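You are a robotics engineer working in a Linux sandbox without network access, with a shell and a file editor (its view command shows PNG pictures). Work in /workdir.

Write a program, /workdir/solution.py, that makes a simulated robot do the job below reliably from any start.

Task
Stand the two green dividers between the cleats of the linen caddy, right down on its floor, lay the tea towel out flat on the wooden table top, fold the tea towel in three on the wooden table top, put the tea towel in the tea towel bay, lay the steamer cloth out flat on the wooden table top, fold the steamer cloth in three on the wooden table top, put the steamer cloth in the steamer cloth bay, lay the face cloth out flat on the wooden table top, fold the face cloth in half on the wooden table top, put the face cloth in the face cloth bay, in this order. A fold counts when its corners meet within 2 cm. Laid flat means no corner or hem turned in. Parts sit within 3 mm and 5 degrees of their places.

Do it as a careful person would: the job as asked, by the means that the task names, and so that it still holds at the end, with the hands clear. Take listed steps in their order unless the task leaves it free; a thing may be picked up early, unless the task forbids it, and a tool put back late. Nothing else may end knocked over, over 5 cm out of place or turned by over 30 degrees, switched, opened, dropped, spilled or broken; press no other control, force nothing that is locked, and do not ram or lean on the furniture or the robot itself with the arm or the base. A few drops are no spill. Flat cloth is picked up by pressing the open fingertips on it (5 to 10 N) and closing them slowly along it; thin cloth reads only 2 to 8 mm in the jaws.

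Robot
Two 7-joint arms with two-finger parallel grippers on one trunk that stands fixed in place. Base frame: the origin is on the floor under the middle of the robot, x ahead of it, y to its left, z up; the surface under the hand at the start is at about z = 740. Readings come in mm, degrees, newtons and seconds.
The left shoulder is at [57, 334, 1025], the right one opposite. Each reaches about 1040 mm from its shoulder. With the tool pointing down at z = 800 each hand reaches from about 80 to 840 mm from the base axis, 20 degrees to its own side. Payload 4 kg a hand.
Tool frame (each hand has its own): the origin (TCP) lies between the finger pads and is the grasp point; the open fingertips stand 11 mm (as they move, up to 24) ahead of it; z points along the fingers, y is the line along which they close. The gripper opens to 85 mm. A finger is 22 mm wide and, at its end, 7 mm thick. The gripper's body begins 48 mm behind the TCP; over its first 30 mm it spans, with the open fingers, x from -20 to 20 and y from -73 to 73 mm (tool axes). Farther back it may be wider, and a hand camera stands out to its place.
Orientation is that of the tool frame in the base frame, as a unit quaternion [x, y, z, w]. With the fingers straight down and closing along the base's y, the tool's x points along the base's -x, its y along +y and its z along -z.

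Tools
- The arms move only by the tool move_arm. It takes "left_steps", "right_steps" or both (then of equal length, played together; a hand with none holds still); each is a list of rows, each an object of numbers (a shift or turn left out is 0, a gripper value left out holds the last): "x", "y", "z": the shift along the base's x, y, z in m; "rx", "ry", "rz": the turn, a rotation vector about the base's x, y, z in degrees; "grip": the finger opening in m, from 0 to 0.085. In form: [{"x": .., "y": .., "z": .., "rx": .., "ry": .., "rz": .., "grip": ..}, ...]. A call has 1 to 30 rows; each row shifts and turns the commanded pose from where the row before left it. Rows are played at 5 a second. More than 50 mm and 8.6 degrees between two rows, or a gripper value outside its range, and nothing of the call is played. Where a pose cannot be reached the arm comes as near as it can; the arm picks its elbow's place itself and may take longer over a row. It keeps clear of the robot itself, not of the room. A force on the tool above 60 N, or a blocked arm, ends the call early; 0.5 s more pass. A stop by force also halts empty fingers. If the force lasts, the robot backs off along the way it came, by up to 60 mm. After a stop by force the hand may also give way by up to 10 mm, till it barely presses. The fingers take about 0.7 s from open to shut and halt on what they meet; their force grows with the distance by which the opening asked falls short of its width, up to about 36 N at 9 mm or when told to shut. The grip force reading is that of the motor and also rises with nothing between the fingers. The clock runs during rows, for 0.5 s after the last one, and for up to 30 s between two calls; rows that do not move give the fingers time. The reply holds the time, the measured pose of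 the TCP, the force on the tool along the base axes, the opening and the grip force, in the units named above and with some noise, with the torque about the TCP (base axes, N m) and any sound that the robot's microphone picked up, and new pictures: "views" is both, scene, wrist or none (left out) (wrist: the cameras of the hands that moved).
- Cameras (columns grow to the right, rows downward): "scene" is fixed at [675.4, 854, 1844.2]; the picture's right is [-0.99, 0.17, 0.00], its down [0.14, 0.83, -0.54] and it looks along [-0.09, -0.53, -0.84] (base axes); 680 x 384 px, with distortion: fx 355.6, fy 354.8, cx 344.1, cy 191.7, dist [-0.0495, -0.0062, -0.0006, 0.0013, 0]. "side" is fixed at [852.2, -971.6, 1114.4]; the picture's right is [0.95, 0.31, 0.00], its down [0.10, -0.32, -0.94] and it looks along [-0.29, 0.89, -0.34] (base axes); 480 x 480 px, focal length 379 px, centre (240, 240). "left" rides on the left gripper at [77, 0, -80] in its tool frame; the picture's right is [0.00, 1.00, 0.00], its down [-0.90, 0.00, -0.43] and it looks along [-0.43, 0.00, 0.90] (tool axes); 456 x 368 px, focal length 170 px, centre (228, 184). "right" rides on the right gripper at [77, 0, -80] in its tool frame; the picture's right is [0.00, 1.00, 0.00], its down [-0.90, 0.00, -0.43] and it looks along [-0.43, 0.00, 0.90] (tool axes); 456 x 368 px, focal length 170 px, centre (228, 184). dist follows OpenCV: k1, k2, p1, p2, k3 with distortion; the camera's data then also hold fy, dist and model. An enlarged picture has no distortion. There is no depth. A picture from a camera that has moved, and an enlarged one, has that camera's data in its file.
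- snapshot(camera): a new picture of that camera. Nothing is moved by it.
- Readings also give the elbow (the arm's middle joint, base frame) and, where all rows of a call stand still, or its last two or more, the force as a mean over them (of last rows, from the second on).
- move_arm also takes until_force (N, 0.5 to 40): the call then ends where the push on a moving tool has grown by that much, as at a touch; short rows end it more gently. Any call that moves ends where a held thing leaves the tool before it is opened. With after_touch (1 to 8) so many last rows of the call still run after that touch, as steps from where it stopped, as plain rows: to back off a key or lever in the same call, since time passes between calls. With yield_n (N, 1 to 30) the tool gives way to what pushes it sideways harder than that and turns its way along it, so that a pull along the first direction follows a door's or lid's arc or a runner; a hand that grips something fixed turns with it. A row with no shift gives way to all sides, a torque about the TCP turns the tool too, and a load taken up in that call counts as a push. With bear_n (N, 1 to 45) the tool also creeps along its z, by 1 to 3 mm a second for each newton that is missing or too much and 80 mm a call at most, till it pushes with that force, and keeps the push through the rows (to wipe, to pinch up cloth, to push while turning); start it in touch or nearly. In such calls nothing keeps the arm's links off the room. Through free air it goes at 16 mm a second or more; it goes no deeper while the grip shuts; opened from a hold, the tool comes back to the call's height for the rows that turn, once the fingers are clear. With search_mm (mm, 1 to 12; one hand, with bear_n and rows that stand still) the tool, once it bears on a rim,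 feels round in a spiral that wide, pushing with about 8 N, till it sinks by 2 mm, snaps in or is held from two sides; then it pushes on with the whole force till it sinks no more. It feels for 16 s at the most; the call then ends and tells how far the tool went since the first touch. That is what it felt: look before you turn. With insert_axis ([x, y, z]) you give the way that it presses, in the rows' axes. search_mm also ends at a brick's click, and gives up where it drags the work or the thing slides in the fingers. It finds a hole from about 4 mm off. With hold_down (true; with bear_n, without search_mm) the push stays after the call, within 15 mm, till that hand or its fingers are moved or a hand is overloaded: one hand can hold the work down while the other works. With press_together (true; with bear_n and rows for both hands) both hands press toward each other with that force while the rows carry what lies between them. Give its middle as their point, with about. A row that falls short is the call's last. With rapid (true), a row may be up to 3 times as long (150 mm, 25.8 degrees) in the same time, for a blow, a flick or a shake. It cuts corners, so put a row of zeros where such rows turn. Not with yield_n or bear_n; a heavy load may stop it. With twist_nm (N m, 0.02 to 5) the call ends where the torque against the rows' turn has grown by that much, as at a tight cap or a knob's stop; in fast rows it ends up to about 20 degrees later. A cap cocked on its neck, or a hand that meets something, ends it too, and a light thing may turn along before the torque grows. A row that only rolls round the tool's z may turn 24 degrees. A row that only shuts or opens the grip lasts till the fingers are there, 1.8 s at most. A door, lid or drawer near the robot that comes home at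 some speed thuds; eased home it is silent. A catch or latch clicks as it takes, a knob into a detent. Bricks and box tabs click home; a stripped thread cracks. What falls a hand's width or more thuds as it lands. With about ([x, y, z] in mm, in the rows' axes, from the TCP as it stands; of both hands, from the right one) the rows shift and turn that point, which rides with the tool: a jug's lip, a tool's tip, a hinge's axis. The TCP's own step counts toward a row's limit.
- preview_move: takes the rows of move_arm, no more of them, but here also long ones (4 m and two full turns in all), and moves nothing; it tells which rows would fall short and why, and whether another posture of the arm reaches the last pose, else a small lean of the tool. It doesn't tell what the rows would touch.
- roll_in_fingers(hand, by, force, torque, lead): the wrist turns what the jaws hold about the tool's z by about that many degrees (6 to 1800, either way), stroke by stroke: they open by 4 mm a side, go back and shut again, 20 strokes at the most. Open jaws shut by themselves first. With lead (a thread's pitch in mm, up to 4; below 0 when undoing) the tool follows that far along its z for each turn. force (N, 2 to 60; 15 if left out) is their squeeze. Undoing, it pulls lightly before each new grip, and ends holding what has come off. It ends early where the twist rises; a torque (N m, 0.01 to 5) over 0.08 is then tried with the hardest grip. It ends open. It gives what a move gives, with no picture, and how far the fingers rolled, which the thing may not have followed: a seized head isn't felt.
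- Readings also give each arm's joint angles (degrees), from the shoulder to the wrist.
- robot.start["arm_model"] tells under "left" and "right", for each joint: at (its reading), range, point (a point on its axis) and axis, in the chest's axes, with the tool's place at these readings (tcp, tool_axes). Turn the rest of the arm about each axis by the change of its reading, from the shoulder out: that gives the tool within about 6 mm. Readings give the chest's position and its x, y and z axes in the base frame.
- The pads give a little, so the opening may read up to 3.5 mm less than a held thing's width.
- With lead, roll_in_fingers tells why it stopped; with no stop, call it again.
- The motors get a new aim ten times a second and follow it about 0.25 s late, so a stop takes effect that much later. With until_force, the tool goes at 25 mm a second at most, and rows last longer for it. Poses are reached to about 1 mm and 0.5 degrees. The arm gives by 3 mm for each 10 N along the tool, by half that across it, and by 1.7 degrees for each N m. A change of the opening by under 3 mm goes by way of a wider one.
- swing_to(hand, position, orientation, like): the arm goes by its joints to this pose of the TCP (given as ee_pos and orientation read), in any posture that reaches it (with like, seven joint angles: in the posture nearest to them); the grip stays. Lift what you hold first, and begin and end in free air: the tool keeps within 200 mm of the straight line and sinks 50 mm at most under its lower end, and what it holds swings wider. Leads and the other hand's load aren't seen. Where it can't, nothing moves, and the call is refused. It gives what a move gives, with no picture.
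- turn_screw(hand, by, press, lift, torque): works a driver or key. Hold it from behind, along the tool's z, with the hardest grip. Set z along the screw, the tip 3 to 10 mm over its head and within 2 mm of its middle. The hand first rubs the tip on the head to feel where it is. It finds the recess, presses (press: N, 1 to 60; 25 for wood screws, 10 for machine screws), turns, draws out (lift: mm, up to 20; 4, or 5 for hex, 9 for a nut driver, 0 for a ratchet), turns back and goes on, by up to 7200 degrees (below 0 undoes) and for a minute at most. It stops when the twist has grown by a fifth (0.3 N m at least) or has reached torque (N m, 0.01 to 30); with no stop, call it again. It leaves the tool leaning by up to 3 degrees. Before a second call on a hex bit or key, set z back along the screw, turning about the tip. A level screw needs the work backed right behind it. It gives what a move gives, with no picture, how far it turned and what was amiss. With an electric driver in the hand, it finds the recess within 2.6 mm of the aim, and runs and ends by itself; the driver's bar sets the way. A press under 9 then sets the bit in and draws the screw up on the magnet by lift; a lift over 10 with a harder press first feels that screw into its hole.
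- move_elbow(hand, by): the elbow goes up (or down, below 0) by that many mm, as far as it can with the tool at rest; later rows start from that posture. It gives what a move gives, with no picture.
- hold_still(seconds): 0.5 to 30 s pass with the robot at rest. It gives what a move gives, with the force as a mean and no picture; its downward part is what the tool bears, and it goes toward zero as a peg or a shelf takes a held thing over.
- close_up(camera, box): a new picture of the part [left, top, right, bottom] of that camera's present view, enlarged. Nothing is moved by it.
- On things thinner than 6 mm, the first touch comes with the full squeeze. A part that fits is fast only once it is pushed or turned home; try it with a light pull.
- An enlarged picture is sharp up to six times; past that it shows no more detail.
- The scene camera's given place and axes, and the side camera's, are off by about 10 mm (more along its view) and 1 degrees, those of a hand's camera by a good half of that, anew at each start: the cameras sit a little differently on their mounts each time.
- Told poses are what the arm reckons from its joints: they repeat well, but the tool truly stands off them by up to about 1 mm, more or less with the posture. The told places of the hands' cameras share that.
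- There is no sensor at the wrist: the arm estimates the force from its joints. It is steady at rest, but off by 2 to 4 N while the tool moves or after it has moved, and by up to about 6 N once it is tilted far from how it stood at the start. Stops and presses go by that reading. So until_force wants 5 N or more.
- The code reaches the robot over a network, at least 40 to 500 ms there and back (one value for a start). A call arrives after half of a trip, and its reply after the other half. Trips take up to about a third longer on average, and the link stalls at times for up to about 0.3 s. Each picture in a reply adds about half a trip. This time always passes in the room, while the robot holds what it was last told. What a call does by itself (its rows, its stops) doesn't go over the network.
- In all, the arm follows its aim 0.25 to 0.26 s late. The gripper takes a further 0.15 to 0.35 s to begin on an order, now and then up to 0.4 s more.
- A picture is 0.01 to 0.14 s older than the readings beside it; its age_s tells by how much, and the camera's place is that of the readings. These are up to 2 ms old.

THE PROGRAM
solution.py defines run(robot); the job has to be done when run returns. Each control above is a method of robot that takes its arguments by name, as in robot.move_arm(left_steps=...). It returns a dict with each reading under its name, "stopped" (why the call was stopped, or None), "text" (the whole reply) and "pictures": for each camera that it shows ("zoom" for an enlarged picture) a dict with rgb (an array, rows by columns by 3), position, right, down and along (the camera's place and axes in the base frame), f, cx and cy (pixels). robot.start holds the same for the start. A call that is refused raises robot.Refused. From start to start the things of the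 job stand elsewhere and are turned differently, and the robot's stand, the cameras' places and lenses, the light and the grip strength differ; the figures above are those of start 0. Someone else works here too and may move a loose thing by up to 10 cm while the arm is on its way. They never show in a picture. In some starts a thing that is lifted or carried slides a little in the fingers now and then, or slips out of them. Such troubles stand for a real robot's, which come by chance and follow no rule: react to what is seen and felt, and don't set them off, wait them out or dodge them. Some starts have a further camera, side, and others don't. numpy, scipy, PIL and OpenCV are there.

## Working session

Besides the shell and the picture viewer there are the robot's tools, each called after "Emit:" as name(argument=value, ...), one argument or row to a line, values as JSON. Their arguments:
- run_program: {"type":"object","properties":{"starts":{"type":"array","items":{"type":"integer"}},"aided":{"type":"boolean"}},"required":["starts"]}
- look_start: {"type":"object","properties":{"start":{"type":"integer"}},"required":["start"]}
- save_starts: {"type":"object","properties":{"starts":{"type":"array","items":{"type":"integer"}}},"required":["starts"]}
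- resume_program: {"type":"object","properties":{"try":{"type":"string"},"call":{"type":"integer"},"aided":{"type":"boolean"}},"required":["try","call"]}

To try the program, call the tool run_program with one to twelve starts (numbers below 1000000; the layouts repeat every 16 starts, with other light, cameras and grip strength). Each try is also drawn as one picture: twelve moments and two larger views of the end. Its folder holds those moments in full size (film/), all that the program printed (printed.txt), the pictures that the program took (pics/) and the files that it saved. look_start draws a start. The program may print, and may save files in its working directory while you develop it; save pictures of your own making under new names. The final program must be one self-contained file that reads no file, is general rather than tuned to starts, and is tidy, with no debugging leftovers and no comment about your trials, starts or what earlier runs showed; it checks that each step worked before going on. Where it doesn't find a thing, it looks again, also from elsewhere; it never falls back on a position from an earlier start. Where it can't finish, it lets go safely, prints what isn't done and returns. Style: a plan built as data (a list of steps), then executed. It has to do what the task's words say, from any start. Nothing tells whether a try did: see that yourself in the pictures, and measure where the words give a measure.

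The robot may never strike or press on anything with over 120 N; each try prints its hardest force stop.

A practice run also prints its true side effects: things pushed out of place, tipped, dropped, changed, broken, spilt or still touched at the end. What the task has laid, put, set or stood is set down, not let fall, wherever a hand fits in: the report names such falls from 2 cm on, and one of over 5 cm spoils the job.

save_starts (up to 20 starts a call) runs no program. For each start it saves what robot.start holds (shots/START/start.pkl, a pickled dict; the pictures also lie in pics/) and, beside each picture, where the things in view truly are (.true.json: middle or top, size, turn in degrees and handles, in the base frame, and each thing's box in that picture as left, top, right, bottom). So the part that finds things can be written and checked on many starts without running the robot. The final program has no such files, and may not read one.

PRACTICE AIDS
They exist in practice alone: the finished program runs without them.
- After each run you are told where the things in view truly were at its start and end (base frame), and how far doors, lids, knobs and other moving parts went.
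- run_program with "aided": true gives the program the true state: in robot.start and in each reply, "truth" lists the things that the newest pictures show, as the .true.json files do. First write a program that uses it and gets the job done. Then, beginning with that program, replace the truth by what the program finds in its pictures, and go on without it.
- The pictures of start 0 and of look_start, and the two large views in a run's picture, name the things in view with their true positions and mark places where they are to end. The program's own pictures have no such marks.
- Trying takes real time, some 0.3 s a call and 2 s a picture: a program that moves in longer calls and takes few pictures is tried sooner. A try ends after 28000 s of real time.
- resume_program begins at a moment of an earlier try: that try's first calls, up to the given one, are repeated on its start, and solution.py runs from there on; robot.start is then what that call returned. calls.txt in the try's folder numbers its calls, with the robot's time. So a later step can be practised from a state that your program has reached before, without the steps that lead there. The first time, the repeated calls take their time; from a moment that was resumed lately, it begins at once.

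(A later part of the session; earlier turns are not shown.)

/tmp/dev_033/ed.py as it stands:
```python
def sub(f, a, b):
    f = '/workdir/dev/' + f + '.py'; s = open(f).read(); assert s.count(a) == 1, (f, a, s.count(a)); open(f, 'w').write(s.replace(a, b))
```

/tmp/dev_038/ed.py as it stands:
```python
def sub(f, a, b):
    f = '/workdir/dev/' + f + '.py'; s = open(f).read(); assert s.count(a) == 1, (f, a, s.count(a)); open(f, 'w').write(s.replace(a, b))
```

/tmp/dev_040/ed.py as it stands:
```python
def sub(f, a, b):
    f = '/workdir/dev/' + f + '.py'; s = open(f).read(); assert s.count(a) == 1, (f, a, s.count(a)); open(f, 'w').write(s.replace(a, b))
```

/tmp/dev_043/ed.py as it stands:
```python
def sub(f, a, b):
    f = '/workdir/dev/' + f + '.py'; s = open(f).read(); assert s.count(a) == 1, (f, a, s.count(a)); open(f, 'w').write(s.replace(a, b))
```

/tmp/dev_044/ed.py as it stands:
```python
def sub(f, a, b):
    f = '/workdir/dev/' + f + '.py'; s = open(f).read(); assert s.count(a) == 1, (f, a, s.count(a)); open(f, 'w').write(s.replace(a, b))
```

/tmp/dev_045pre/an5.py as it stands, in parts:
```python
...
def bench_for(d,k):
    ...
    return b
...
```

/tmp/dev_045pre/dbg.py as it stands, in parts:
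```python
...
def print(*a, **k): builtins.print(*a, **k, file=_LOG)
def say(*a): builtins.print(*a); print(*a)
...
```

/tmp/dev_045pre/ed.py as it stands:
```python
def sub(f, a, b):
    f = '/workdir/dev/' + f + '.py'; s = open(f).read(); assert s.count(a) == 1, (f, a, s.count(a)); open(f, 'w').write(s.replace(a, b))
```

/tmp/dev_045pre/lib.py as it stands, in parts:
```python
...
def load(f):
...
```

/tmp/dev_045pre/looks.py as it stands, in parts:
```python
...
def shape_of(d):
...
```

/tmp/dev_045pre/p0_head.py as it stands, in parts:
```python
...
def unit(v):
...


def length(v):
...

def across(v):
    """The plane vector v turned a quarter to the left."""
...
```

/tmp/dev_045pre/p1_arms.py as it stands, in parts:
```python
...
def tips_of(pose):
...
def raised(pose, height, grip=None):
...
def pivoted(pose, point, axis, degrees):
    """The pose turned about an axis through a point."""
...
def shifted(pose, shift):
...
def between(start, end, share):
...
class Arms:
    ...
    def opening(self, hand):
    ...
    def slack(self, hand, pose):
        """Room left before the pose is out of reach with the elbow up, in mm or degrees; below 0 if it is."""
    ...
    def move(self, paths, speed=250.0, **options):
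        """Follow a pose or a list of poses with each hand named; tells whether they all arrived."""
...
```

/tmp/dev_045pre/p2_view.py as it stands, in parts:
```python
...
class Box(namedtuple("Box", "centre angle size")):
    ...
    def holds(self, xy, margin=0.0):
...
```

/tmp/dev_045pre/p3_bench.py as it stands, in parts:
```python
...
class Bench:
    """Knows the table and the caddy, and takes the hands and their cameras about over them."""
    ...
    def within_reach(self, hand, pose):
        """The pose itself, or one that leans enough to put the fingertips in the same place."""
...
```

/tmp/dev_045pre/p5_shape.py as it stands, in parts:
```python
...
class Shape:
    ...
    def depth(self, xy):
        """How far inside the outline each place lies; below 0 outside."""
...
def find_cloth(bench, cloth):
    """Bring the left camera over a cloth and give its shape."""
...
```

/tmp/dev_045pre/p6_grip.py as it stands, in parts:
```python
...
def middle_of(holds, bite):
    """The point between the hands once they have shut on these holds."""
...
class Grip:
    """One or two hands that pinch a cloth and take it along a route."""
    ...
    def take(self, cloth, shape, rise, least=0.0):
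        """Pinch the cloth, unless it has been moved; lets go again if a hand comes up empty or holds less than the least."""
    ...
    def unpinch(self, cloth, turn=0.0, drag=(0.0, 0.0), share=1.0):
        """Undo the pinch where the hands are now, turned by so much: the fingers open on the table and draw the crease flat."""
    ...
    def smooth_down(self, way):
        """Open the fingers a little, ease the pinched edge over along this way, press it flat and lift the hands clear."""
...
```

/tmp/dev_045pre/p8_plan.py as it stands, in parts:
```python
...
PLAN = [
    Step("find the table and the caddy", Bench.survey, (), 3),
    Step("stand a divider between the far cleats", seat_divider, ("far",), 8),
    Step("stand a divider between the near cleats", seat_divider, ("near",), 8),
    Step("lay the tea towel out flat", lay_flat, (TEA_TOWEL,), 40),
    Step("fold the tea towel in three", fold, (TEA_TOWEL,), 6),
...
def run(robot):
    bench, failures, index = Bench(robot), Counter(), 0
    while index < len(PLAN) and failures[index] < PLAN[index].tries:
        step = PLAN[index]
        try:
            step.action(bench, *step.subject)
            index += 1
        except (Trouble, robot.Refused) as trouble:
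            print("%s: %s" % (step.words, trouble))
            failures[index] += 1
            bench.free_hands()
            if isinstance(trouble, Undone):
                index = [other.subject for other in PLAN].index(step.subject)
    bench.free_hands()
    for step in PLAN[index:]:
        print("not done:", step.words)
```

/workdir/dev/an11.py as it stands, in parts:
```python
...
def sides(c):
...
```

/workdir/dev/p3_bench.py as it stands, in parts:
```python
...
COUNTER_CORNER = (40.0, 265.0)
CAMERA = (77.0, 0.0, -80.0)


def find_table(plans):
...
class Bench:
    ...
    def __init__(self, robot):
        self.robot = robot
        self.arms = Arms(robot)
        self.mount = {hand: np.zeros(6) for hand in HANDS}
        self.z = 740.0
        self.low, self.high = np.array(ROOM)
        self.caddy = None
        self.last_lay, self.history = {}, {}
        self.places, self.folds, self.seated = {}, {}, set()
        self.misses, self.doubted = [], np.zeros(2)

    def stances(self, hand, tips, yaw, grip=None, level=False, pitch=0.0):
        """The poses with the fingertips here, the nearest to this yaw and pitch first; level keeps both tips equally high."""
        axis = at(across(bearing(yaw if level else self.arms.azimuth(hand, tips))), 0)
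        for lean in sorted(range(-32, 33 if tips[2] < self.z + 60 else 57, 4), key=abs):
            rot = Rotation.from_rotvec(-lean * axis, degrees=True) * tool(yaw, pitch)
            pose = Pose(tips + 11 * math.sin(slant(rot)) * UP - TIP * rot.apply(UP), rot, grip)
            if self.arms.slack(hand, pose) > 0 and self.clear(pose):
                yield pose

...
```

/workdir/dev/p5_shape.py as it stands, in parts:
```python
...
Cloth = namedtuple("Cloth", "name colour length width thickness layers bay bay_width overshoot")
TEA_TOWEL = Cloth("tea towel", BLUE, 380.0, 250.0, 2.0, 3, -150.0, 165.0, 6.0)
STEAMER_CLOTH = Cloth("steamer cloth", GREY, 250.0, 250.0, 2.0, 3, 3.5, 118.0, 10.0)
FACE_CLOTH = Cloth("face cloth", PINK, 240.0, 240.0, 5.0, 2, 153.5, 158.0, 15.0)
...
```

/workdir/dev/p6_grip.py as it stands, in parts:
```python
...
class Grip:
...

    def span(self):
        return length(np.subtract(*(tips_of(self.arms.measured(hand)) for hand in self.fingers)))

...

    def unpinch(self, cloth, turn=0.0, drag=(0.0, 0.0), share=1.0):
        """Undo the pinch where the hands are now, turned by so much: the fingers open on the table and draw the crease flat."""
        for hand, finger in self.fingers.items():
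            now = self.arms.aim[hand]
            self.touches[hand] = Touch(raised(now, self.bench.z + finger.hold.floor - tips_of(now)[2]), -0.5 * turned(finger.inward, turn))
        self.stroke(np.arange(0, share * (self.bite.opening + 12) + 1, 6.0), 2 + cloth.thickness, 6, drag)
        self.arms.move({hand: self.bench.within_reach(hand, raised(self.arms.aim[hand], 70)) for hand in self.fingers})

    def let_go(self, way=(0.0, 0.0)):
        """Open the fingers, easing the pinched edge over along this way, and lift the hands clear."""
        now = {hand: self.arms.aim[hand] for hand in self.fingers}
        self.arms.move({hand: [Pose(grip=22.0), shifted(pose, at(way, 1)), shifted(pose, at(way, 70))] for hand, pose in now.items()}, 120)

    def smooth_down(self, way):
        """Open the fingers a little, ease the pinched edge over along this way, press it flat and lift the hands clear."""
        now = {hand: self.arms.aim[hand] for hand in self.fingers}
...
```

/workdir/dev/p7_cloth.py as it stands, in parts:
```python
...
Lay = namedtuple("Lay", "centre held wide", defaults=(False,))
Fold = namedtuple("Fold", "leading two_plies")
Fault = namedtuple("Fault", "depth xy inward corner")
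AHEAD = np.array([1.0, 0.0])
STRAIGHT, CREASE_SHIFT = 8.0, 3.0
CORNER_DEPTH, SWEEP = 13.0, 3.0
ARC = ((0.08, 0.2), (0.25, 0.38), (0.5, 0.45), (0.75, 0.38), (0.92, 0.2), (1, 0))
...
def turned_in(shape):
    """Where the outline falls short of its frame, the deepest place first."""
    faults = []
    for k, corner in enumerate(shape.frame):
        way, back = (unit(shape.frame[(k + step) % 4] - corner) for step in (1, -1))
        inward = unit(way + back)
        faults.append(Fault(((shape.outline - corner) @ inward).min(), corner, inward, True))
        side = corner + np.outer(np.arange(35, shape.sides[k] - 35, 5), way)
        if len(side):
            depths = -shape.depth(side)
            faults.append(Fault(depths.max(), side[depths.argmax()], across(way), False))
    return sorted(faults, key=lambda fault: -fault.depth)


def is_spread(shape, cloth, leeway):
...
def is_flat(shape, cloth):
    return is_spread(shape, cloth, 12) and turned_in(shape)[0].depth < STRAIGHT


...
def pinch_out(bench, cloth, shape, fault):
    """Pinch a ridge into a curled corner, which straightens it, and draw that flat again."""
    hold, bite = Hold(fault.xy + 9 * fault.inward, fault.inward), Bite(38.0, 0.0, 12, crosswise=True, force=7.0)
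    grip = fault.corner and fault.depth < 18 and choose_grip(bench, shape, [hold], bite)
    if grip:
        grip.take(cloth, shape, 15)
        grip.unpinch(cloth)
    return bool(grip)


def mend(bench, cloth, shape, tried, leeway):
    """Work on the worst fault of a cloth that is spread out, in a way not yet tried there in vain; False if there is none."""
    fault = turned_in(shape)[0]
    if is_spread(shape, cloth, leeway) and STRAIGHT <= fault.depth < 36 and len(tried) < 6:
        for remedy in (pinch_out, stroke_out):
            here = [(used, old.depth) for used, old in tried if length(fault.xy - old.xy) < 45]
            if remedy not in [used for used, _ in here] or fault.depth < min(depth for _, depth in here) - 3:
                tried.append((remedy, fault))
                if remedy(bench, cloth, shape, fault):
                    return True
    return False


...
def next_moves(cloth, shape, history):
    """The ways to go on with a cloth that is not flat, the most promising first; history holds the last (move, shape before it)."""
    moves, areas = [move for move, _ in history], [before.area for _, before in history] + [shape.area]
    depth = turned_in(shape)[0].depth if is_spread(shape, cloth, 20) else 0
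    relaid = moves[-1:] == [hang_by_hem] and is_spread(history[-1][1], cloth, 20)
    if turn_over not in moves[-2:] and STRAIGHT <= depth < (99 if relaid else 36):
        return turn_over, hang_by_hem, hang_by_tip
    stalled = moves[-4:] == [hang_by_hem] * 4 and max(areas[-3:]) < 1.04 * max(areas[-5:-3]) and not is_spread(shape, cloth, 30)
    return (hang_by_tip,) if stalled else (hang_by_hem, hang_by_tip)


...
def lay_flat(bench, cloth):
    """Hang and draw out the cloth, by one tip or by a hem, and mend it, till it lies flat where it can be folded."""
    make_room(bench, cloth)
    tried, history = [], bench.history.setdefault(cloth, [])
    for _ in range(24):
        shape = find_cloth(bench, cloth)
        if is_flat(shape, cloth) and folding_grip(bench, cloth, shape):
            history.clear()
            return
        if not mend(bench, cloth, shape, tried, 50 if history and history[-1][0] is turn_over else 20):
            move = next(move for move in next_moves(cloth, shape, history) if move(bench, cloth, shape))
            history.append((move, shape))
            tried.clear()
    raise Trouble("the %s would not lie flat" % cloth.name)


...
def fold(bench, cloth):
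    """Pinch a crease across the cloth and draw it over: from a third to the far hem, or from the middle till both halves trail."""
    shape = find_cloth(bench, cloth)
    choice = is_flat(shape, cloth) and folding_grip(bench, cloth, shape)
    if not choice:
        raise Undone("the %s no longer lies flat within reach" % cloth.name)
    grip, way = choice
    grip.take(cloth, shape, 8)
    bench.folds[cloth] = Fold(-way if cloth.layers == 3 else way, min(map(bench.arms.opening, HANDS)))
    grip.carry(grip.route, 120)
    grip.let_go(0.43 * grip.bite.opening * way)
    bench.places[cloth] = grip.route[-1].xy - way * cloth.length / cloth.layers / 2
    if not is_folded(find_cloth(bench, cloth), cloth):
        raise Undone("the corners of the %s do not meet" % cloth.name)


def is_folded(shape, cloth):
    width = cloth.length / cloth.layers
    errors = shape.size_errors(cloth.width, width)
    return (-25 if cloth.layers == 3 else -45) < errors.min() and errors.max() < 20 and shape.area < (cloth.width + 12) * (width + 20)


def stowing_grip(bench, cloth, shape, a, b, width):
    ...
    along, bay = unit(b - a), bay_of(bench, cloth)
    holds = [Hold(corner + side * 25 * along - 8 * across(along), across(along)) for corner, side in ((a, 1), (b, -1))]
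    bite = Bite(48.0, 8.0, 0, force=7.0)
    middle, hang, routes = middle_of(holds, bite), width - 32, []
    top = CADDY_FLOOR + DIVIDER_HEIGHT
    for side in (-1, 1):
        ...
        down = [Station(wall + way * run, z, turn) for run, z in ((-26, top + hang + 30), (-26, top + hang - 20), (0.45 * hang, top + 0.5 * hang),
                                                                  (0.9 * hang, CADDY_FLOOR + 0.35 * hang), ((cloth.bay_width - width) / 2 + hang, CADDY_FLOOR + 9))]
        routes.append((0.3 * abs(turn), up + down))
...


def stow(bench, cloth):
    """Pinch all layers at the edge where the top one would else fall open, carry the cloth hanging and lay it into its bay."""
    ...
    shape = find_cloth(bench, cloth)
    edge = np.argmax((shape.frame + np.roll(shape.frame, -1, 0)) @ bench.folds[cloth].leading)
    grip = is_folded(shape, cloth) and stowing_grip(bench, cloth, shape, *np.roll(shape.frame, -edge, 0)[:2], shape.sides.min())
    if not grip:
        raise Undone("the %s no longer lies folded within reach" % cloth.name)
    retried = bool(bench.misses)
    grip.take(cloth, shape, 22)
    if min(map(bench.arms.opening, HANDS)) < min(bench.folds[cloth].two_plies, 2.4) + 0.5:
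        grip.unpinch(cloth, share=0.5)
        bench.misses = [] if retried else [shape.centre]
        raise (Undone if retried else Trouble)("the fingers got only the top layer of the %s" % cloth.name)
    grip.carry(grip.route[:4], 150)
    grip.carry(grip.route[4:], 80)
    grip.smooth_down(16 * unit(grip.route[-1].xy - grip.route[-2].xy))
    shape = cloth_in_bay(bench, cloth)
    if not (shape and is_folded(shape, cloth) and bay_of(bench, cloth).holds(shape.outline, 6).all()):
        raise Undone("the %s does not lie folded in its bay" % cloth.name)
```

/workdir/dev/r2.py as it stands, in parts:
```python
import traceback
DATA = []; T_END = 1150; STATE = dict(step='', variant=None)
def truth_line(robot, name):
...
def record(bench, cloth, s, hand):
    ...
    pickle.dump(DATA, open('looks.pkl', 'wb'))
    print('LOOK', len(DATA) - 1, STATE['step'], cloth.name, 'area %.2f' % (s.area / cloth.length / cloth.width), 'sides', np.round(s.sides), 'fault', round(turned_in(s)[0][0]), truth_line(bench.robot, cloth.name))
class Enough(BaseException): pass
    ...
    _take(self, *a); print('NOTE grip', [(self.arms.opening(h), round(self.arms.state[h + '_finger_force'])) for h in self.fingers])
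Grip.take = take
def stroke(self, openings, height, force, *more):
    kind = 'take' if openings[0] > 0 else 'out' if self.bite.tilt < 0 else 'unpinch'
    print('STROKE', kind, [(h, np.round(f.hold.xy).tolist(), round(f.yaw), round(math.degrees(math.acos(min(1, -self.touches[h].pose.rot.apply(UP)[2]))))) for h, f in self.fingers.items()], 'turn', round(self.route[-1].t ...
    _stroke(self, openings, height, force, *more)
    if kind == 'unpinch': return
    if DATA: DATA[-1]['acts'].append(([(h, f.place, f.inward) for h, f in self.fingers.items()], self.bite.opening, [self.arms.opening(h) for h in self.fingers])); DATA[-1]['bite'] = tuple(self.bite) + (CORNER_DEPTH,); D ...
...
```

```bash
cd /workdir && python3 - <<'E'
import pickle,glob,numpy as np
for f in sorted(glob.glob('runs/045_start*/lab.pkl')):
    for r in pickle.load(open(f,'rb')):
        if r['var'] in 'ABDEH':
            def d(c):
                s=sorted(np.linalg.norm((c[k]-c[k-1])[:2]) for k in range(4)); return np.round(s).astype(int).tolist()
            print(r['K'],r['cloth'][:3],r['var'],'rel',r['rel'],'n',r['n'],'sh',r['shift'],r['o'],np.round(r['f']).tolist(),d(r['c0']),d(r['c2']))
E
python3 dev/stows2.py 044 | head -60
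```

```text
100 ste E rel 2 n 0 sh 1.5 [[8.4, 6.7], [8.1, 1.7], [8.1, 1.7], [8.1, 1.7]] [27.0, 12.0] [81, 81, 243, 247] [70, 85, 223, 237]
100 ste E rel 2 n 0 sh 1.5 [[4.3, 9.9], [3.5, 9.6], [3.5, 9.6], [3.5, 9.6]] [6.0, 28.0] [63, 76, 247, 251] [61, 82, 201, 228]
100 ste H rel 1 n 0 sh 1.5 [[9.6, 8.1], [7.5, 3.5], [7.2, 3.5], [7.2, 3.5]] [24.0, 5.0] [66, 74, 243, 249] [48, 75, 236, 250]
102 tea H rel 2 n 0 sh 1.5 [[7.6, 3.9], [4.8, 3.9], [4.8, 3.9], [4.8, 3.9]] [20.0, 32.0] [113, 116, 243, 247] [107, 113, 246, 248]
102 tea B rel 1 n 1 sh 1.5 [[6.9, 2.3], [6.9, 2.1], [6.4, 2.1], [6.4, 2.1]] [13.0, 13.0] [107, 113, 246, 248] [98, 109, 184, 240]
102 tea D rel 2 n 0 sh 5.5 [[5.5, 6.9], [1.6, 2.8], [1.6, 2.8], [1.6, 2.8]] [4.0, 4.0] [109, 112, 249, 250] [89, 103, 217, 242]
104 tea B rel 1 n 0 sh 1.5 [[1.9, 2.7], [1.9, 2.7], [1.6, 2.7], [1.6, 2.7]] [23.0, 22.0] [112, 113, 241, 256] [112, 117, 173, 236]
104 tea D rel 1 n 0 sh 5.5 [[8.4, 4.3], [1.9, 4.1], [1.9, 4.1], [1.9, 4.1]] [3.0, 18.0] [112, 123, 244, 246] [99, 106, 173, 232]
107 tea H rel 2 n 0 sh 1.5 [[7.6, 8.0], [3.0, 2.7], [3.0, 2.7], [3.0, 2.7]] [6.0, 4.0] [110, 111, 244, 249] [131, 140, 242, 248]
107 tea E rel 2 n 1 sh 1.5 [[8.4, 6.5], [8.4, 3.4], [8.4, 3.4], [8.4, 3.4]] [20.0, 8.0] [131, 140, 242, 248] [106, 120, 213, 232]
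107 tea E rel 1 n 0 sh 1.5 [[6.5, 7.6], [6.1, 7.2], [6.1, 7.2], [6.5, 7.2]] [8.0, 13.0] [124, 134, 242, 249] [124, 131, 244, 249]
107 tea D rel 2 n 1 sh 1.5 [[3.0, 4.2], [3.0, 3.0], [3.0, 3.0], [3.0, 3.0]] [42.0, 42.0] [124, 131, 244, 249] [123, 134, 246, 249]
107 tea H rel 1 n 2 sh 1.5 [[4.2, 3.0], [3.4, 3.0], [3.4, 3.0], [3.4, 3.0]] [43.0, 43.0] [123, 134, 246, 249] [118, 141, 241, 247]
107 tea D rel 2 n 3 sh 1.5 [[3.4, 4.2], [3.4, 4.2], [3.4, 4.2], [3.4, 4.2]] [43.0, 29.0] [118, 141, 241, 247] [136, 140, 238, 245]
107 tea B rel 1 n 4 sh 1.5 [[8.4, 6.1], [8.0, 1.9], [8.0, 1.9], [8.0, 1.9]] [13.0, 5.0] [136, 140, 238, 245] [150, 165, 242, 242]
96 tea D rel 2 n 0 sh 5.5 [[1.9, 6.0], [1.7, 6.0], [1.7, 6.0], [1.7, 6.0]] [30.0, 31.0] [108, 109, 248, 258] [88, 110, 202, 240]
96 tea A rel 2 n 0 sh 1.5 [[3.1, 7.9], [3.1, 7.9], [3.1, 7.9], [3.1, 7.9]] [28.0, 6.0] [109, 112, 246, 253] [120, 123, 248, 256]
96 tea A rel 1 n 1 sh 1.5 [[2.9, 8.9], [2.9, 8.4], [2.9, 7.9], [2.9, 7.9]] [28.0, 27.0] [120, 123, 248, 256] [84, 118, 249, 249]
96 tea E rel 2 n 0 sh 1.5 [[4.3, 8.9], [4.3, 8.4], [4.3, 8.4], [4.3, 8.4]] [39.0, 38.0] [111, 113, 249, 255] [115, 127, 246, 256]
96 tea A rel 2 n 1 sh 1.5 [[9.1, 8.4], [9.1, 4.8], [6.5, 4.8], [6.5, 4.8]] [39.0, 4.0] [115, 127, 246, 256] [66, 119, 231, 252]
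96 tea D rel 2 n 0 sh 5.5 [[3.1, 2.9], [2.9, 2.9], [2.9, 2.9], [2.9, 2.9]] [34.0, 25.0] [105, 111, 246, 255] [115, 127, 251, 256]
97 ste E rel 2 n 0 sh 1.5 [[9.2, 9.6], [8.8, 9.6], [8.5, 9.6], [8.5, 9.6]] [28.0, 28.0] [79, 81, 249, 252] [26, 47, 239, 246]
97 ste H rel 1 n 0 sh 1.5 [[4.4, 6.0], [2.9, 3.6], [2.9, 3.6], [2.9, 3.6]] [5.0, 3.0] [64, 77, 249, 251] [62, 82, 233, 242]
98 tea H rel 1 n 0 sh 5.5 [[6.5, 7.2], [6.5, 6.5], [6.0, 6.5], [6.0, 6.5]] [6.0, 10.0] [108, 112, 245, 248] [80, 112, 245, 248]
98 tea E rel 1 n 0 sh 5.5 [[4.3, 4.0], [4.3, 4.0], [4.3, 4.0], [4.3, 4.0]] [34.0, 34.0] [111, 112, 247, 252] [61, 67, 242, 254]
044 80 25 fac | L  20> 15 [6.4, 5.3, 5.3, 5.3] | R  12> 21 [8.5, 6.9, 6.9, 6.9, 6.4, 6.4] hems [248, 247]
044 81 9 tea | L 105>125 [3.2, 3.2, 3.2, 3.2] | R  95>111 [2.4, 2.4, 2.4, 2.4, 12.4, 12.4, 12.4] hems [256, 252]
044 83 7 fac | L   9>  4 [6.6, 4.9, 4.9, 4.9, 4.9] | R   7>  4 [7.7, 7.7, 7.7, 7.7] hems [247, 249]
044 83 15 tea | L 121>147 [3.1, 3.1, 3.1, 3.1] | R 100>106 [7.3, 6.3, 6.3, 6.3] hems [254, 253]
044 83 25 tea | L 115>116 [6.3, 6.3, 6.3, 6.3, 6.3, 6.3] | R 109>147 [8.8, 8.4, 8.4, 3.5] hems [252, 243]
044 86 11 fac | L   3> 20 [8.0, 5.1, 4.8, 4.8] | R   7>  9 [6.1, 4.8, 4.8, 4.5] hems [144, 152]
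044 86 21 fac | L  11> 19 [6.4, 6.1, 5.6, 5.6] | R  13>  9 [6.4, 4.8, 4.5, 4.5] hems [245, 249]
044 86 30 tea | L 113> 23 [4.0, 4.0, 4.0, 4.0, 4.0] | R 108>  6 [8.3, 2.4, 2.4, 2.4, 2.4, 2.4] hems [243, 247]
044 87 12 tea | L 103>116 [9.0, 4.3, 4.3, 4.3, 4.3] | R 110>126 [3.1, 3.1, 3.1, 3.1] hems [251, 249]
044 88 12 ste | L  62> 63 [2.9, 2.9, 2.9, 2.9] | R  95>219 [7.2, 6.8, 6.8, 6.8] hems [245, 51]
044 89 6 fac | L   4>  4 [6.0, 5.2, 5.2, 5.2] | R   8>  9 [8.4, 6.0, 6.0, 6.0, 5.6] hems [250, 245]
044 89 18 tea | L 109>113 [5.6, 4.4, 4.4, 4.8] | R 114>117 [7.6, 4.8, 4.0, 4.0, 4.0, 4.0] hems [241, 257]
044 90 24 tea | L 119>107 [8.4, 4.5, 4.5, 4.5, 4.5] | R 112>241 [9.3, 8.7, 8.7, 2.7] hems [55, 236]
044 91 10 ste | L  79> 88 [2.2, 2.2, 2.2, 2.2, 12.6, 12.6, 12.6] | R  79> 76 [3.3, 3.3, 3.3, 3.3] hems [251, 248]
```

```bash
cd /workdir && cat dev/an13.py; grep -n "turned_in\|\.corner\b\|STRAIGHT\|bench.folds\|b.folds" dev/*.py | grep -v "^dev/p" | cut -c1-170
```

```text
exec(open('/workdir/dev/looks.py').read().split("if __name__")[0])
rows=[]
for run in sys.argv[1:]:
  for f in sorted(glob.glob('/workdir/runs/%s_start*/looks.pkl'%run)):
    D=pickle.load(open(f,'rb')); k=f.split('start')[1].split('/')[0]
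    for i,d in enumerate(D):
        if not d['truth'] or d['bay'] or d['truth']['lies_open']<0.85 or i==0: continue
        cl,s=shape_of(d)
        if not is_spread(s,cl,20): continue
        prev=D[i-1]; op=prev.get('op') if prev['acts'] and prev['name']==d['name'] else None
        for q in turned_in(s):
            if not q.corner: continue
            c=min(d['truth']['own_corners'],key=lambda c:length(V(*c[:2])-q.xy))
            near=[t for t in s.tips if length(t.xy-q.xy)<q.depth*1.5+12]
            ang=min([t.angle for t in near],default=180)
            held=bool(d['lay']) and min(length(q.xy-h) for h in d['lay'][1])<60
            rows.append(dict(id='%s/%s.%d'%(run,k,i),cloth=cl.name[:3],op=op,depth=q.depth,inn=(V(*c[:2])-q.xy)@q.inward,z=c[2]-740,ang=ang,held=held))
pickle.dump(rows,open('/tmp/corners.pkl','wb'))
dev/an13.py:11:        for q in turned_in(s):
dev/an13.py:12:            if not q.corner: continue
dev/an15.py:11:            print(cl.name[:3],run,k,i,'true',sd,'err',np.round(s.size_errors(cl.width,cl.length/cl.layers)).astype(int),'area %.2f'%(s.area/(cl.width*cl.le
dev/lab.py:24:    e = np.argmax((shape.frame + np.roll(shape.frame, -1, 0)) @ b.folds[cloth].leading); a, c = np.roll(shape.frame, -e, 0)[:2]; along = unit(c - a); way = 
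dev/looks.py:19:    cv2.putText(im,'%s a%.2f o%.2f f%d'%(tag,s.area/cl.length/cl.width,d['truth']['lies_open'] if d['truth'] else 0,turned_in(s)[0][0]),(2,10),0,0.38,(255
dev/mends.py:8:            cl,s0=shape_of(d); _,s1=shape_of(D[i+1]); f0=turned_in(s0)[0]; f1=min(turned_in(s1),key=lambda q:length(q.xy-f0.xy))
dev/mends.py:10:            rows.append('%s %s %s/%s.%-2d %s %2d->%2d corner in %3d z%+d -> %3d z%+d'%(d['op'][:3],cl.name[:3],run,k,i,'C' if f0.corner else 'h',f0.depth,
dev/r1.py:12:    print('LOOK', len(DATA) - 1, cloth.name, 'area %.2f' % (s.area / cloth.length / cloth.width), 'sides', np.round(s.sides), 'fault', round(turned_in(s)[0][
dev/r2.py:13:    print('LOOK', len(DATA) - 1, STATE['step'], cloth.name, 'area %.2f' % (s.area / cloth.length / cloth.width), 'sides', np.round(s.sides), 'fault', round(t
dev/x15.py:2:    fault = turned_in(shape)[0]
dev/x15.py:21:    s = find_cloth(b, cloth); note(b, cloth, '%s fault %d sides %s' % (tag, turned_in(s)[0].depth, np.round(s.sides))); return s
dev/x15.py:23:    f = turned_in(shape)[0]; p = f.xy + f.inward * (f.depth + start)
dev/x9.py:10:    s = find_cloth(b, cloth); pinch_out(b, cloth, s, turned_in(s)[0])
```

```bash
cd /workdir && cp -r dev /tmp/dev_047 && python3 - <<'E'
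exec(open('/workdir/dev/ed.py').read())
# shapes
sub('p5_shape','3, -150.0, 165.0, 6.0)','3, -150.0, 165.0, -1.0)')
sub('p5_shape','3, 3.5, 118.0, 10.0)','3, 3.5, 118.0, 6.0)')
# grip
sub('p6_grip','''    def span(self):''','''    def reseat(self, most):
        """Let down and shut afresh the hands that read more than this, as they do with a crease wedged between the fingers."""
        arms = self.arms
        wedged = [hand for hand in self.fingers if arms.opening(hand) > most]
        if wedged:
            arms.move({hand: [raised(arms.aim[hand], -5), Pose(grip=arms.opening(hand) + 3.5), Pose(grip=0.0)] for hand in wedged}, 60)

    def span(self):''')
sub('p6_grip','''    def unpinch(self, cloth, turn=0.0, drag=(0.0, 0.0), share=1.0):''','''    def unpinch(self, cloth, turn=0.0, drag=(0.0, 0.0)):''')
sub('p6_grip','np.arange(0, share * (self.bite.opening + 12) + 1, 6.0)','np.arange(0, self.bite.opening + 13, 6.0)')
sub('p6_grip','''        now = {hand: self.arms.aim[hand] for hand in self.fingers}
        self.arms.move({hand: [Pose(grip=2 * self.arms.opening(hand) + 8), Pose(), Pose(), shifted(pose, at(way, 3))] for hand, pose in now.items()}, 60)
        self.arms.move({hand: [Pose()] * 8 for hand in now}, bear_n=6)
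        self.arms.move({hand: shifted(pose, at(way, 70)) for hand, pose in now.items()}, 120)
''','''        arms, easing, leaving = self.arms, {}, {}
        for hand in self.fingers:
            now = arms.aim[hand]
            leaning = self.bench.within_reach(hand, pivoted(now, tips_of(now), at(across(unit(way)), 0), -14))
            easing[hand] = [Pose(grip=2 * arms.opening(hand) + 8), Pose(), Pose(), shifted(between(now, leaning, 0.5), at(0.3 * way, 9)),
                            shifted(leaning, at(way, 10)), shifted(leaning, at(way, 3))]
            leaving[hand] = [shifted(leaning, at(way, 9)), shifted(leaning, at(0.55 * way, 12))._replace(grip=30.0), Pose(), Pose(),
                             shifted(now, at(0.3 * way, 70))]
        arms.move(easing, 60)
        arms.move({hand: [Pose()] * 8 for hand in easing}, bear_n=6)
        arms.move(leaving, 120)
''')
# cloth
sub('p7_cloth','''Fold = namedtuple("Fold", "leading two_plies")
Fault = namedtuple("Fault", "depth xy inward corner")''','''Fault = namedtuple("Fault", "depth xy inward pointed")''')
sub('p7_cloth','STRAIGHT, CREASE_SHIFT = 8.0, 3.0\n','CREASE_SHIFT, MENDABLE = 1.0, 36.0\n')
sub('p7_cloth','''    """Where the outline falls short of its frame, the deepest place first."""''','''    """The corners and hems at which the outline falls short of its frame, the deepest first; a corner that is only drawn in stays pointed."""''')
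sub('p7_cloth','''        faults.append(Fault(((shape.outline - corner) @ inward).min(), corner, inward, True))
        side = corner + np.outer(np.arange(35, shape.sides[k] - 35, 5), way)
        if len(side):
            depths = -shape.depth(side)
            faults.append(Fault(depths.max(), side[depths.argmax()], across(way), False))
''','''        depth = ((shape.outline - corner) @ inward).min()
        pointed = any(tip.angle < 115 and length(tip.xy - corner) < 1.5 * depth + 12 for tip in shape.tips)
        if depth > (12 if pointed else 7):
            faults.append(Fault(depth, corner, inward, pointed))
        side = corner + np.outer(np.arange(35, shape.sides[k] - 35, 5), way)
        if len(side) and (depths := -shape.depth(side)).max() > 10:
            faults.append(Fault(depths.max(), side[depths.argmax()], across(way), False))
''')
sub('p7_cloth','is_spread(shape, cloth, 12) and turned_in(shape)[0].depth < STRAIGHT','is_spread(shape, cloth, 12) and not turned_in(shape)')
sub('p7_cloth','grip = fault.corner and fault.depth < 18','grip = fault.pointed and fault.depth < 18')
sub('p7_cloth','''    """Work on the worst fault of a cloth that is spread out, in a way not yet tried there in vain; False if there is none."""
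    fault = turned_in(shape)[0]
    if is_spread(shape, cloth, leeway) and STRAIGHT <= fault.depth < 36 and len(tried) < 6:
        for remedy in (pinch_out, stroke_out):
            here = [(used, old.depth) for used, old in tried if length(fault.xy - old.xy) < 45]
            if remedy not in [used for used, _ in here] or fault.depth < min(depth for _, depth in here) - 3:
                tried.append((remedy, fault))
                if remedy(bench, cloth, shape, fault):
                    return True
    return False
''','''    """Work on a fault of a cloth that is spread out, in a way not yet tried there in vain; False if there is none."""
    faults = turned_in(shape)
    if is_spread(shape, cloth, leeway) and faults and faults[0].depth < MENDABLE and len(tried) < 8:
        for remedy, fault in itertools.product((stroke_out, pinch_out), faults):
            here = [(used, old.depth) for used, old in tried if length(fault.xy - old.xy) < 45]
            promising = remedy not in [used for used, _ in here] or fault.depth < min(depth for _, depth in here) - 3
            if promising and remedy(bench, cloth, shape, fault):
                tried.append((remedy, fault))
                return True
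    return False
''')
sub('p7_cloth','''    depth = turned_in(shape)[0].depth if is_spread(shape, cloth, 20) else 0
    relaid = moves[-1:] == [hang_by_hem] and is_spread(history[-1][1], cloth, 20)
    if turn_over not in moves[-2:] and STRAIGHT <= depth < (99 if relaid else 36):
''','''    faults = is_spread(shape, cloth, 20) and turned_in(shape)
    relaid = moves[-1:] == [hang_by_hem] and is_spread(history[-1][1], cloth, 20)
    if faults and turn_over not in moves[-2:] and (relaid or faults[0].depth < MENDABLE):
''')
sub('p7_cloth','''    for _ in range(24):
        shape = find_cloth(bench, cloth)''','''    while bench.has_time():
        shape = find_cloth(bench, cloth)''')
sub('p7_cloth','''    bench.folds[cloth] = Fold(-way if cloth.layers == 3 else way, min(map(bench.arms.opening, HANDS)))
''','''    bench.leading_edges[cloth] = -way if cloth.layers == 3 else way
''')
sub('p7_cloth','errors.max() < 20 and','errors.max() < 22 and')
sub('p7_cloth','''    bite = Bite(48.0, 8.0, 0, force=7.0)
    middle, hang, routes = middle_of(holds, bite), width - 32, []''','''    bite = Bite(46.0, cloth.layers * cloth.thickness - 2, 0, force=7.0)
    middle, hang, routes = middle_of(holds, bite), width - 30, []''')
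sub('p7_cloth','((cloth.bay_width - width) / 2 + hang, CADDY_FLOOR + 9))]','((cloth.bay_width - width) / 2 + hang + 3, CADDY_FLOOR + 9))]')
sub('p7_cloth','@ bench.folds[cloth].leading)','@ bench.leading_edges[cloth])')
sub('p7_cloth','''    retried = bool(bench.misses)
    grip.take(cloth, shape, 22)
    if min(map(bench.arms.opening, HANDS)) < min(bench.folds[cloth].two_plies, 2.4) + 0.5:
        grip.unpinch(cloth, share=0.5)
        bench.misses = [] if retried else [shape.centre]
        raise (Undone if retried else Trouble)("the fingers got only the top layer of the %s" % cloth.name)
''','''    grip.take(cloth, shape, 22)
    grip.reseat(2.6 * cloth.thickness)
''')
sub('p7_cloth','grip.smooth_down(16 * unit(','grip.smooth_down(22 * unit(')
sub('p7_cloth','.holds(shape.outline, 6).all())','.holds(shape.outline, (10, 2)).all())')
sub('p3_bench','self.places, self.folds, self.seated = {}, {}, set()','self.places, self.leading_edges, self.seated = {}, {}, set()')
sub('p3_bench','''CAMERA = (77.0, 0.0, -80.0)
''','''CAMERA = (77.0, 0.0, -80.0)
PATIENCE = 3000.0
''')
sub('p3_bench','''    def stances(self''','''    def has_time(self):
        return self.arms.state["clock"] < PATIENCE

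    def stances(self''')
sub('p8_plan','while index < len(PLAN) and failures[index] < PLAN[index].tries:','while index < len(PLAN) and failures[index] < PLAN[index].tries and bench.has_time():')
s=open('dev/p8_plan.py').read().replace(', 6),',', 10),').replace(', 40),',', 60),'); open('dev/p8_plan.py','w').write(s)
# dev tools
sub('r2',"round(turned_in(s)[0][0])","[round(f.depth) for f in turned_in(s)]")
sub('r2',"T_END = 1150","T_END = 1500")
sub('r2',"Grip.take = take\n","""Grip.take = take
_reseat = Grip.reseat
def reseat(self, most):
    a = [self.arms.opening(h) for h in self.fingers]; _reseat(self, most); print('NOTE reseat', a, [(self.arms.opening(h), round(self.arms.state[h + '_finger_force'])) for h in self.fingers])
Grip.reseat = reseat
""")
sub('looks',"turned_in(s)[0][0]","(turned_in(s) or [[0]])[0][0]")
E
grep -n "hang + 3\|width - 30" dev/p7_cloth.py; cat /tmp/smoke.py | head -60; cat /tmp/smoke2.py | head -80
```

```text
364:    middle, hang, routes = middle_of(holds, bite), width - 30, []
370:              for share, z, turning in ((0.15, 0.6 * hang, 0), (0.45, top + hang + 30, 0), (0.45, top + hang + 30, 0.5))]
371:        down = [Station(wall + way * run, z, turn) for run, z in ((-26, top + hang + 30), (-26, top + hang - 20), (0.45 * hang, top + 0.5 * hang),
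372:                                                                  (0.9 * hang, CADDY_FLOOR + 0.35 * hang), ((cloth.bay_width - width) / 2 + hang + 3, CADDY_FLOOR + 9))]
exec(open('/workdir/dev/an5.py').read().split("if __name__=='__main__':\n  for f")[0])
has_moved=lambda *a: False
firm_hold=lambda c: 0
for k,i,fn in ((67,15,'hang_by_hem'),(67,28,'hang_by_hem'),(67,1,'hang_by_tip'),(72,19,'hang_by_hem'),(64,4,'turn_over'),(67,7,'fold'),(67,24,'fold'),(69,9,'fold')):
    d=pickle.load(open('/workdir/runs/043_start%d/looks.pkl'%k,'rb'))[i]; cl,s=shape_of(d); b=bench_for(d,k); b.history={cl:[]}; m=b.robot._r; m.mingap=m.minslack=1e9
    t=time.time(); c=m.st['clock']
    if fn=='fold':
        g=folding_grip(b,cl,s); say(fn,g and (g[0].cost,g[1]),time.time()-t); continue
    r=globals()[fn](b,cl,s); say(fn,r,round(m.mingap),round(m.minslack),round(m.st['clock']-c),round(time.time()-t,1))
exec(open('/workdir/dev/an5.py').read().split("if __name__=='__main__':\n  for f")[0])
os.makedirs('/tmp/sm',exist_ok=True); os.chdir('/tmp/sm')
K=0; DATA=[]; logged=lambda s:s
Mock.hold_still=lambda s,seconds: dict(s.st)
src=open('/workdir/dev/lab.py').read(); exec(src.split("if _C is FACE")[0])
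has_moved=lambda *a: False
for k,i,fn in ((82,8,stow),(82,8,stow),(82,8,stow),(83,15,stow),(83,15,stow),(83,15,stow),(81,9,stow),(80,23,triangle),(89,4,triangle),(80,10,peel),(80,10,peel),(80,10,peel),(80,8,peel),(80,8,peel)):
    d=pickle.load(open('/workdir/runs/044_start%d/looks.pkl'%k,'rb'))[i]; cl,s=shape_of(d); b=bench_for(d,k); b.history={cl:[]}; m=b.robot._r; m.mingap=m.minslack=1e9
    find_cloth=lambda *a: s; corners_now=lambda *a: np.array(d['truth']['own_corners']); CNT['n']=0
    if fn is stow: b.folds[cl]=Fold(-d['acts'][0][0][0][2],2)
    try: fn(b,cl); r='ok'
    except Trouble as e: r=e
    say(fn.__name__,LAB and LAB[-1]['var'],r,round(m.mingap),round(m.minslack),round(m.st['clock']))
```

```bash
cd /workdir && cat dev/an5.py | head -70; cat dev/looks.py | head -30
```

```text
exec(open('/workdir/dev/looks.py').read().split("if __name__")[0])
exec(open('/workdir/dev/dbg.py').read().replace("open('log.txt'","open('/tmp/mocklog.txt'")); exec(open('/workdir/dev/mock.py').read())
def bench_for(d,k):
    m,robot,b=mock_bench(k%16); (b.low,b.high),b.caddy,b.z=d['table'],Box(*d['caddy']),d['z']
    return b
if __name__=='__main__':
  for f in sorted(glob.glob('/workdir/runs/043_start*/looks.pkl')):
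    D=pickle.load(open(f,'rb')); k=int(f.split('start')[1].split('/')[0]); b=None
    for i,d in enumerate(D):
        if d['step']!='lay_flat' or not d['acts'] or 'tip' not in d.get('op',''): continue
        cl,s=shape_of(d); C=np.array(d['truth']['own_corners'])[:,:2]
        P=np.array([t.xy for t in s.tips]); dist=np.linalg.norm(C[:,None]-P,axis=-1); on=dist.min(1)<14; ix=dist.argmin(1)
        prs=[(ix[a],ix[(a+1)%4]) for a in range(4) if on[a] and on[(a+1)%4] and length(C[a]-C[(a+1)%4])>110]
        if not prs: continue
        b=b or bench_for(d,k); b.last_lay={cl:Lay(*d['lay'])} if d['lay'] else {}
        likely,roles=cornerness(b,cl,s); cand={frozenset(p[1:]):p for p in reversed(hem_candidates(s,cl,likely,roles))}
        out=[]
        for p in prs:
            c=cand.get(frozenset(p)); ch=length(P[p[0]]-P[p[1]])
            if c is None: out.append('chord %d lk %.2f %.2f nocand'%(ch,*likely[list(p)])); continue
            holds,bite=corner_holds(b,cl,[s.tips[c[1]],s.tips[c[2]]])
            g=choose_grip(b,s,holds,bite,hang_routes(middle_of(holds,bite),across(unit(holds[1].xy-holds[0].xy)),hem_lays(b,cl,0.7*inset(cl))))
            out.append('chord %d hd %d score %.2f %s'%(ch,wrap(heading(holds[1].xy-holds[0].xy),180),c[0],'ok%d c%d'%(abs(g.fingers['left'].pitch),g.cost) if g else 'INFEASIBLE'))
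        say(k,i,cl.name[:3],'%.2f'%d['truth']['lies_open'],' | '.join(out))
exec(open('/workdir/dev/lib.py').read())
def shape_of(d):
    cl=[c for c in CLOTHS if c.name==d['name']][0]
    class B: caddy=Box(*d['caddy'])
    p=Plan(View(d['pic'],d['mount']), d['low'], d['high']-0.4, d['z']+cl.thickness, 0.8)
    if d.get('bay'): return cl, Shape(p, max(itertools.islice(blobs(fabric(p, cl)), 4), key=lambda m: (m & p.inside(bay_of(B,cl).corners())).sum()))
    return cl, cloth_on_table(B, p, cl)
def draw(d, tag, size=270, half=240):
    cl,s=shape_of(d); m=(s.outline.min(0)+s.outline.max(0))/2; cell=2*half/size
    v=View(d['pic'],d['mount']); p=Plan(v,m-half,m+half,d['z']+cl.thickness,cell/2)
    im=cv2.resize(p.rgb[::-1,::-1],(size,size),interpolation=cv2.INTER_AREA).copy()
    P=lambda xy: tuple(np.int32(np.round((m+half-np.asarray(xy)[:2])[::-1]/cell)).tolist())
    if d['truth']:
        for q in d['truth']['own_corners']: cv2.circle(im,P(q),4,(255,0,0))
    for acts,op,res in d['acts']:
        for (h,xy,inw),r in zip(acts,res):
            col=(0,255,0) if r>0.5 else (255,255,0)
            cv2.line(im,P(xy),P(xy-inw*max(op,5)),col,1); cv2.circle(im,P(xy),2,col,-1); cv2.putText(im,'%s%.1f'%(h[0],r),P(xy+(6,-6)),0,0.35,col)
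    cv2.putText(im,'%s a%.2f o%.2f f%d'%(tag,s.area/cl.length/cl.width,d['truth']['lies_open'] if d['truth'] else 0,(turned_in(s) or [[0]])[0][0]),(2,10),0,0.38,(255,255,255))
    cv2.putText(im,'%d,%d'%tuple(m),(2,size-4),0,0.35,(255,255,255))
    return im
if __name__=='__main__':
    ims=[]; size=int(os.environ.get('S',250)); half=int(os.environ.get('H',240))
    for a in sys.argv[2:]:
        r,*rest=a.split(':'); D=pickle.load(open('/workdir/runs/%s_start%s/looks.pkl'%tuple(r.split('/')),'rb'))
        ks=range(len(D)) if not rest else [k for part in rest[0].split(',') for k in (range(int(part.split('-')[0]),min(len(D),int(part.split('-')[-1])+1)))]
        ims+=[draw(D[k],'%s.%d'%(r.split('/')[1],k),size,half) for k in ks]
    show(ims,int(sys.argv[1]))
```

```bash
cd /workdir && cat > /tmp/smoke3.py <<'E'
exec(open('/workdir/dev/an5.py').read().split("if __name__=='__main__':\n  for f")[0])
has_moved=lambda *a: False
firm_hold=lambda c: 0
Bench.search_caddy=lambda s,m: None
cloth_in_bay=lambda *a: None
_wr=Bench.within_reach
def wr(s,h,p):
    q=_wr(s,h,p)
    if q is not p and tips_of(p)[2]<s.z+20: say('   changed',h,round(s.arms.slack(h,p)),round(math.degrees((q.rot*p.rot.inv()).magnitude())))
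    return q
Bench.within_reach=wr
for f in sorted(glob.glob('/workdir/runs/044_start*/looks.pkl')):
    D=pickle.load(open(f,'rb')); k=int(f.split('start')[1].split('/')[0]); n=0
    for i,d in enumerate(D):
        if d['step']=='stow' and d['acts'] and not d['bay']:
            cl,s=shape_of(d); b=bench_for(d,k); b.history={cl:[]}; m=b.robot._r; m.mingap=m.minslack=1e9
            find_cloth=lambda *a: s; b.leading_edges[cl]=-d['acts'][0][0][0][2]
            try: stow(b,cl); r='ok'
            except Trouble as e: r=e
            say(k,i,cl.name[:3],r,round(m.mingap),round(m.minslack),round(m.st['clock']))
        elif d['step']=='lay_flat' and d.get('op') in ('stroke_out','pinch_out','turn_over') and n<2:
            n+=1; cl,s=shape_of(d); b=bench_for(d,k); b.history={cl:[]}; tried=[]
            while mend(b,cl,s,tried,20): pass
            say(k,i,cl.name[:3],[(round(f.depth),f.pointed) for f in turned_in(s)],[(r.__name__[0],round(f.depth)) for r,f in tried],[m.__name__ for m in next_moves(cl,s,[])][0])
E
time python3 /tmp/smoke3.py 2>&1 | tail -70
```

```text
   changed left -49 14
80 25 fac the face cloth does not lie folded in its bay 11 5 29
81 9 tea the tea towel does not lie folded in its bay 23 7 28
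81 18 ste the steamer cloth does not lie folded in its bay 23 24 27
81 19 ste the steamer cloth does not lie folded in its bay 20 24 27
82 8 ste the steamer cloth does not lie folded in its bay 23 6 27
82 9 ste the steamer cloth does not lie folded in its bay 22 1 27
82 16 ste the steamer cloth does not lie folded in its bay 22 8 27
82 17 ste the steamer cloth does not lie folded in its bay 19 4 27
82 23 ste the steamer cloth does not lie folded in its bay 25 15 27
82 24 ste the steamer cloth does not lie folded in its bay 16 15 27
82 29 ste [(21, False), (9, False)] [('s', 21), ('s', 9)] turn_over
82 30 ste [(19, False), (9, False)] [('s', 19), ('s', 9)] turn_over
   changed left -43 14
83 7 fac the face cloth does not lie folded in its bay 13 4 29
83 15 tea the tea towel does not lie folded in its bay 28 2 28
83 25 tea the tea towel does not lie folded in its bay 24 18 28
84 5 tea [(31, False), (17, False)] [('s', 31), ('s', 17)] turn_over
84 6 tea [(18, False), (17, False)] [('s', 18)] turn_over
85 9 ste the steamer cloth does not lie folded in its bay 25 6 26
85 10 ste the steamer cloth does not lie folded in its bay 19 5 27
85 17 ste the steamer cloth does not lie folded in its bay 21 2 27
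85 18 ste the steamer cloth does not lie folded in its bay 19 4 27
86 4 fac [(18, False), (17, False)] [('s', 18)] turn_over
86 5 fac [(24, False), (20, False)] [('s', 24), ('s', 20)] turn_over
   changed left -54 14
86 11 fac the face cloth does not lie folded in its bay 15 1 29
   changed left -54 14
86 21 fac the face cloth does not lie folded in its bay 16 1 29
86 30 tea the tea towel does not lie folded in its bay 11 15 28
87 7 tea [(11, False)] [('s', 11)] turn_over
87 11 tea the tea towel does not lie folded in its bay 27 9 28
87 12 tea the tea towel does not lie folded in its bay 23 5 28
87 18 ste [] [] hang_by_hem
88 4 ste [(21, False)] [('s', 21)] turn_over
88 5 ste [(14, False)] [('s', 14)] turn_over
   changed left -51 14
88 11 ste the steamer cloth does not lie folded in its bay 26 2 27
   changed left -58 14
88 12 ste the steamer cloth does not lie folded in its bay 22 -3 27
   changed left -56 14
89 6 fac the face cloth does not lie folded in its bay 13 0 29
89 13 tea [(14, True), (9, False)] [('s', 14), ('s', 9), ('p', 14)] turn_over
89 14 tea [] [] hang_by_hem
89 18 tea the tea towel does not lie folded in its bay 10 16 28
89 28 ste the steamer cloth does not lie folded in its bay 27 24 27
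89 29 ste the steamer cloth does not lie folded in its bay 21 24 27
90 19 tea [(9, False), (8, False)] [('s', 9), ('s', 8)] turn_over
90 20 tea [(16, False), (8, False)] [('s', 16), ('s', 8)] turn_over
   changed right -34 14
90 24 tea the tea towel does not lie folded in its bay 24 4 28
91 6 ste [(12, False)] [('s', 12)] turn_over
91 10 ste the steamer cloth does not lie folded in its bay 23 16 27
91 19 ste [(19, False), (11, False)] [('s', 19), ('s', 11)] turn_over
real	0m7.160s
user	0m6.990s
sys	0m0.279s
```

```bash
cd /workdir && python3 - <<'E'
exec(open('/workdir/dev/ed.py').read())
sub('p7_cloth','grip.smooth_down(22 * unit(','grip.smooth_down((26 - 2 * cloth.thickness) * unit(')
E
python3 /tmp/smoke3.py 2>&1 | tail -3; ./mk.sh r2; grep -n "STRAIGHT\|folds\b\|Fold(" solution.py
```

```text
91 6 ste [(12, False)] [('s', 12)] turn_over
91 10 ste the steamer cloth does not lie folded in its bay 23 16 27
91 19 ste [(19, False), (11, False)] [('s', 19), ('s', 11)] turn_over
1812 solution.py
1581:    """The easiest grip that folds a flat cloth so that it can then be stowed, with the way it draws; None if there is none."""
```

```bash
cd /workdir && sed -i 's/T_END = 1500/T_END = 1400/' dev/r2.py && ./mk.sh r2
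```

```text
1812 solution.py
```

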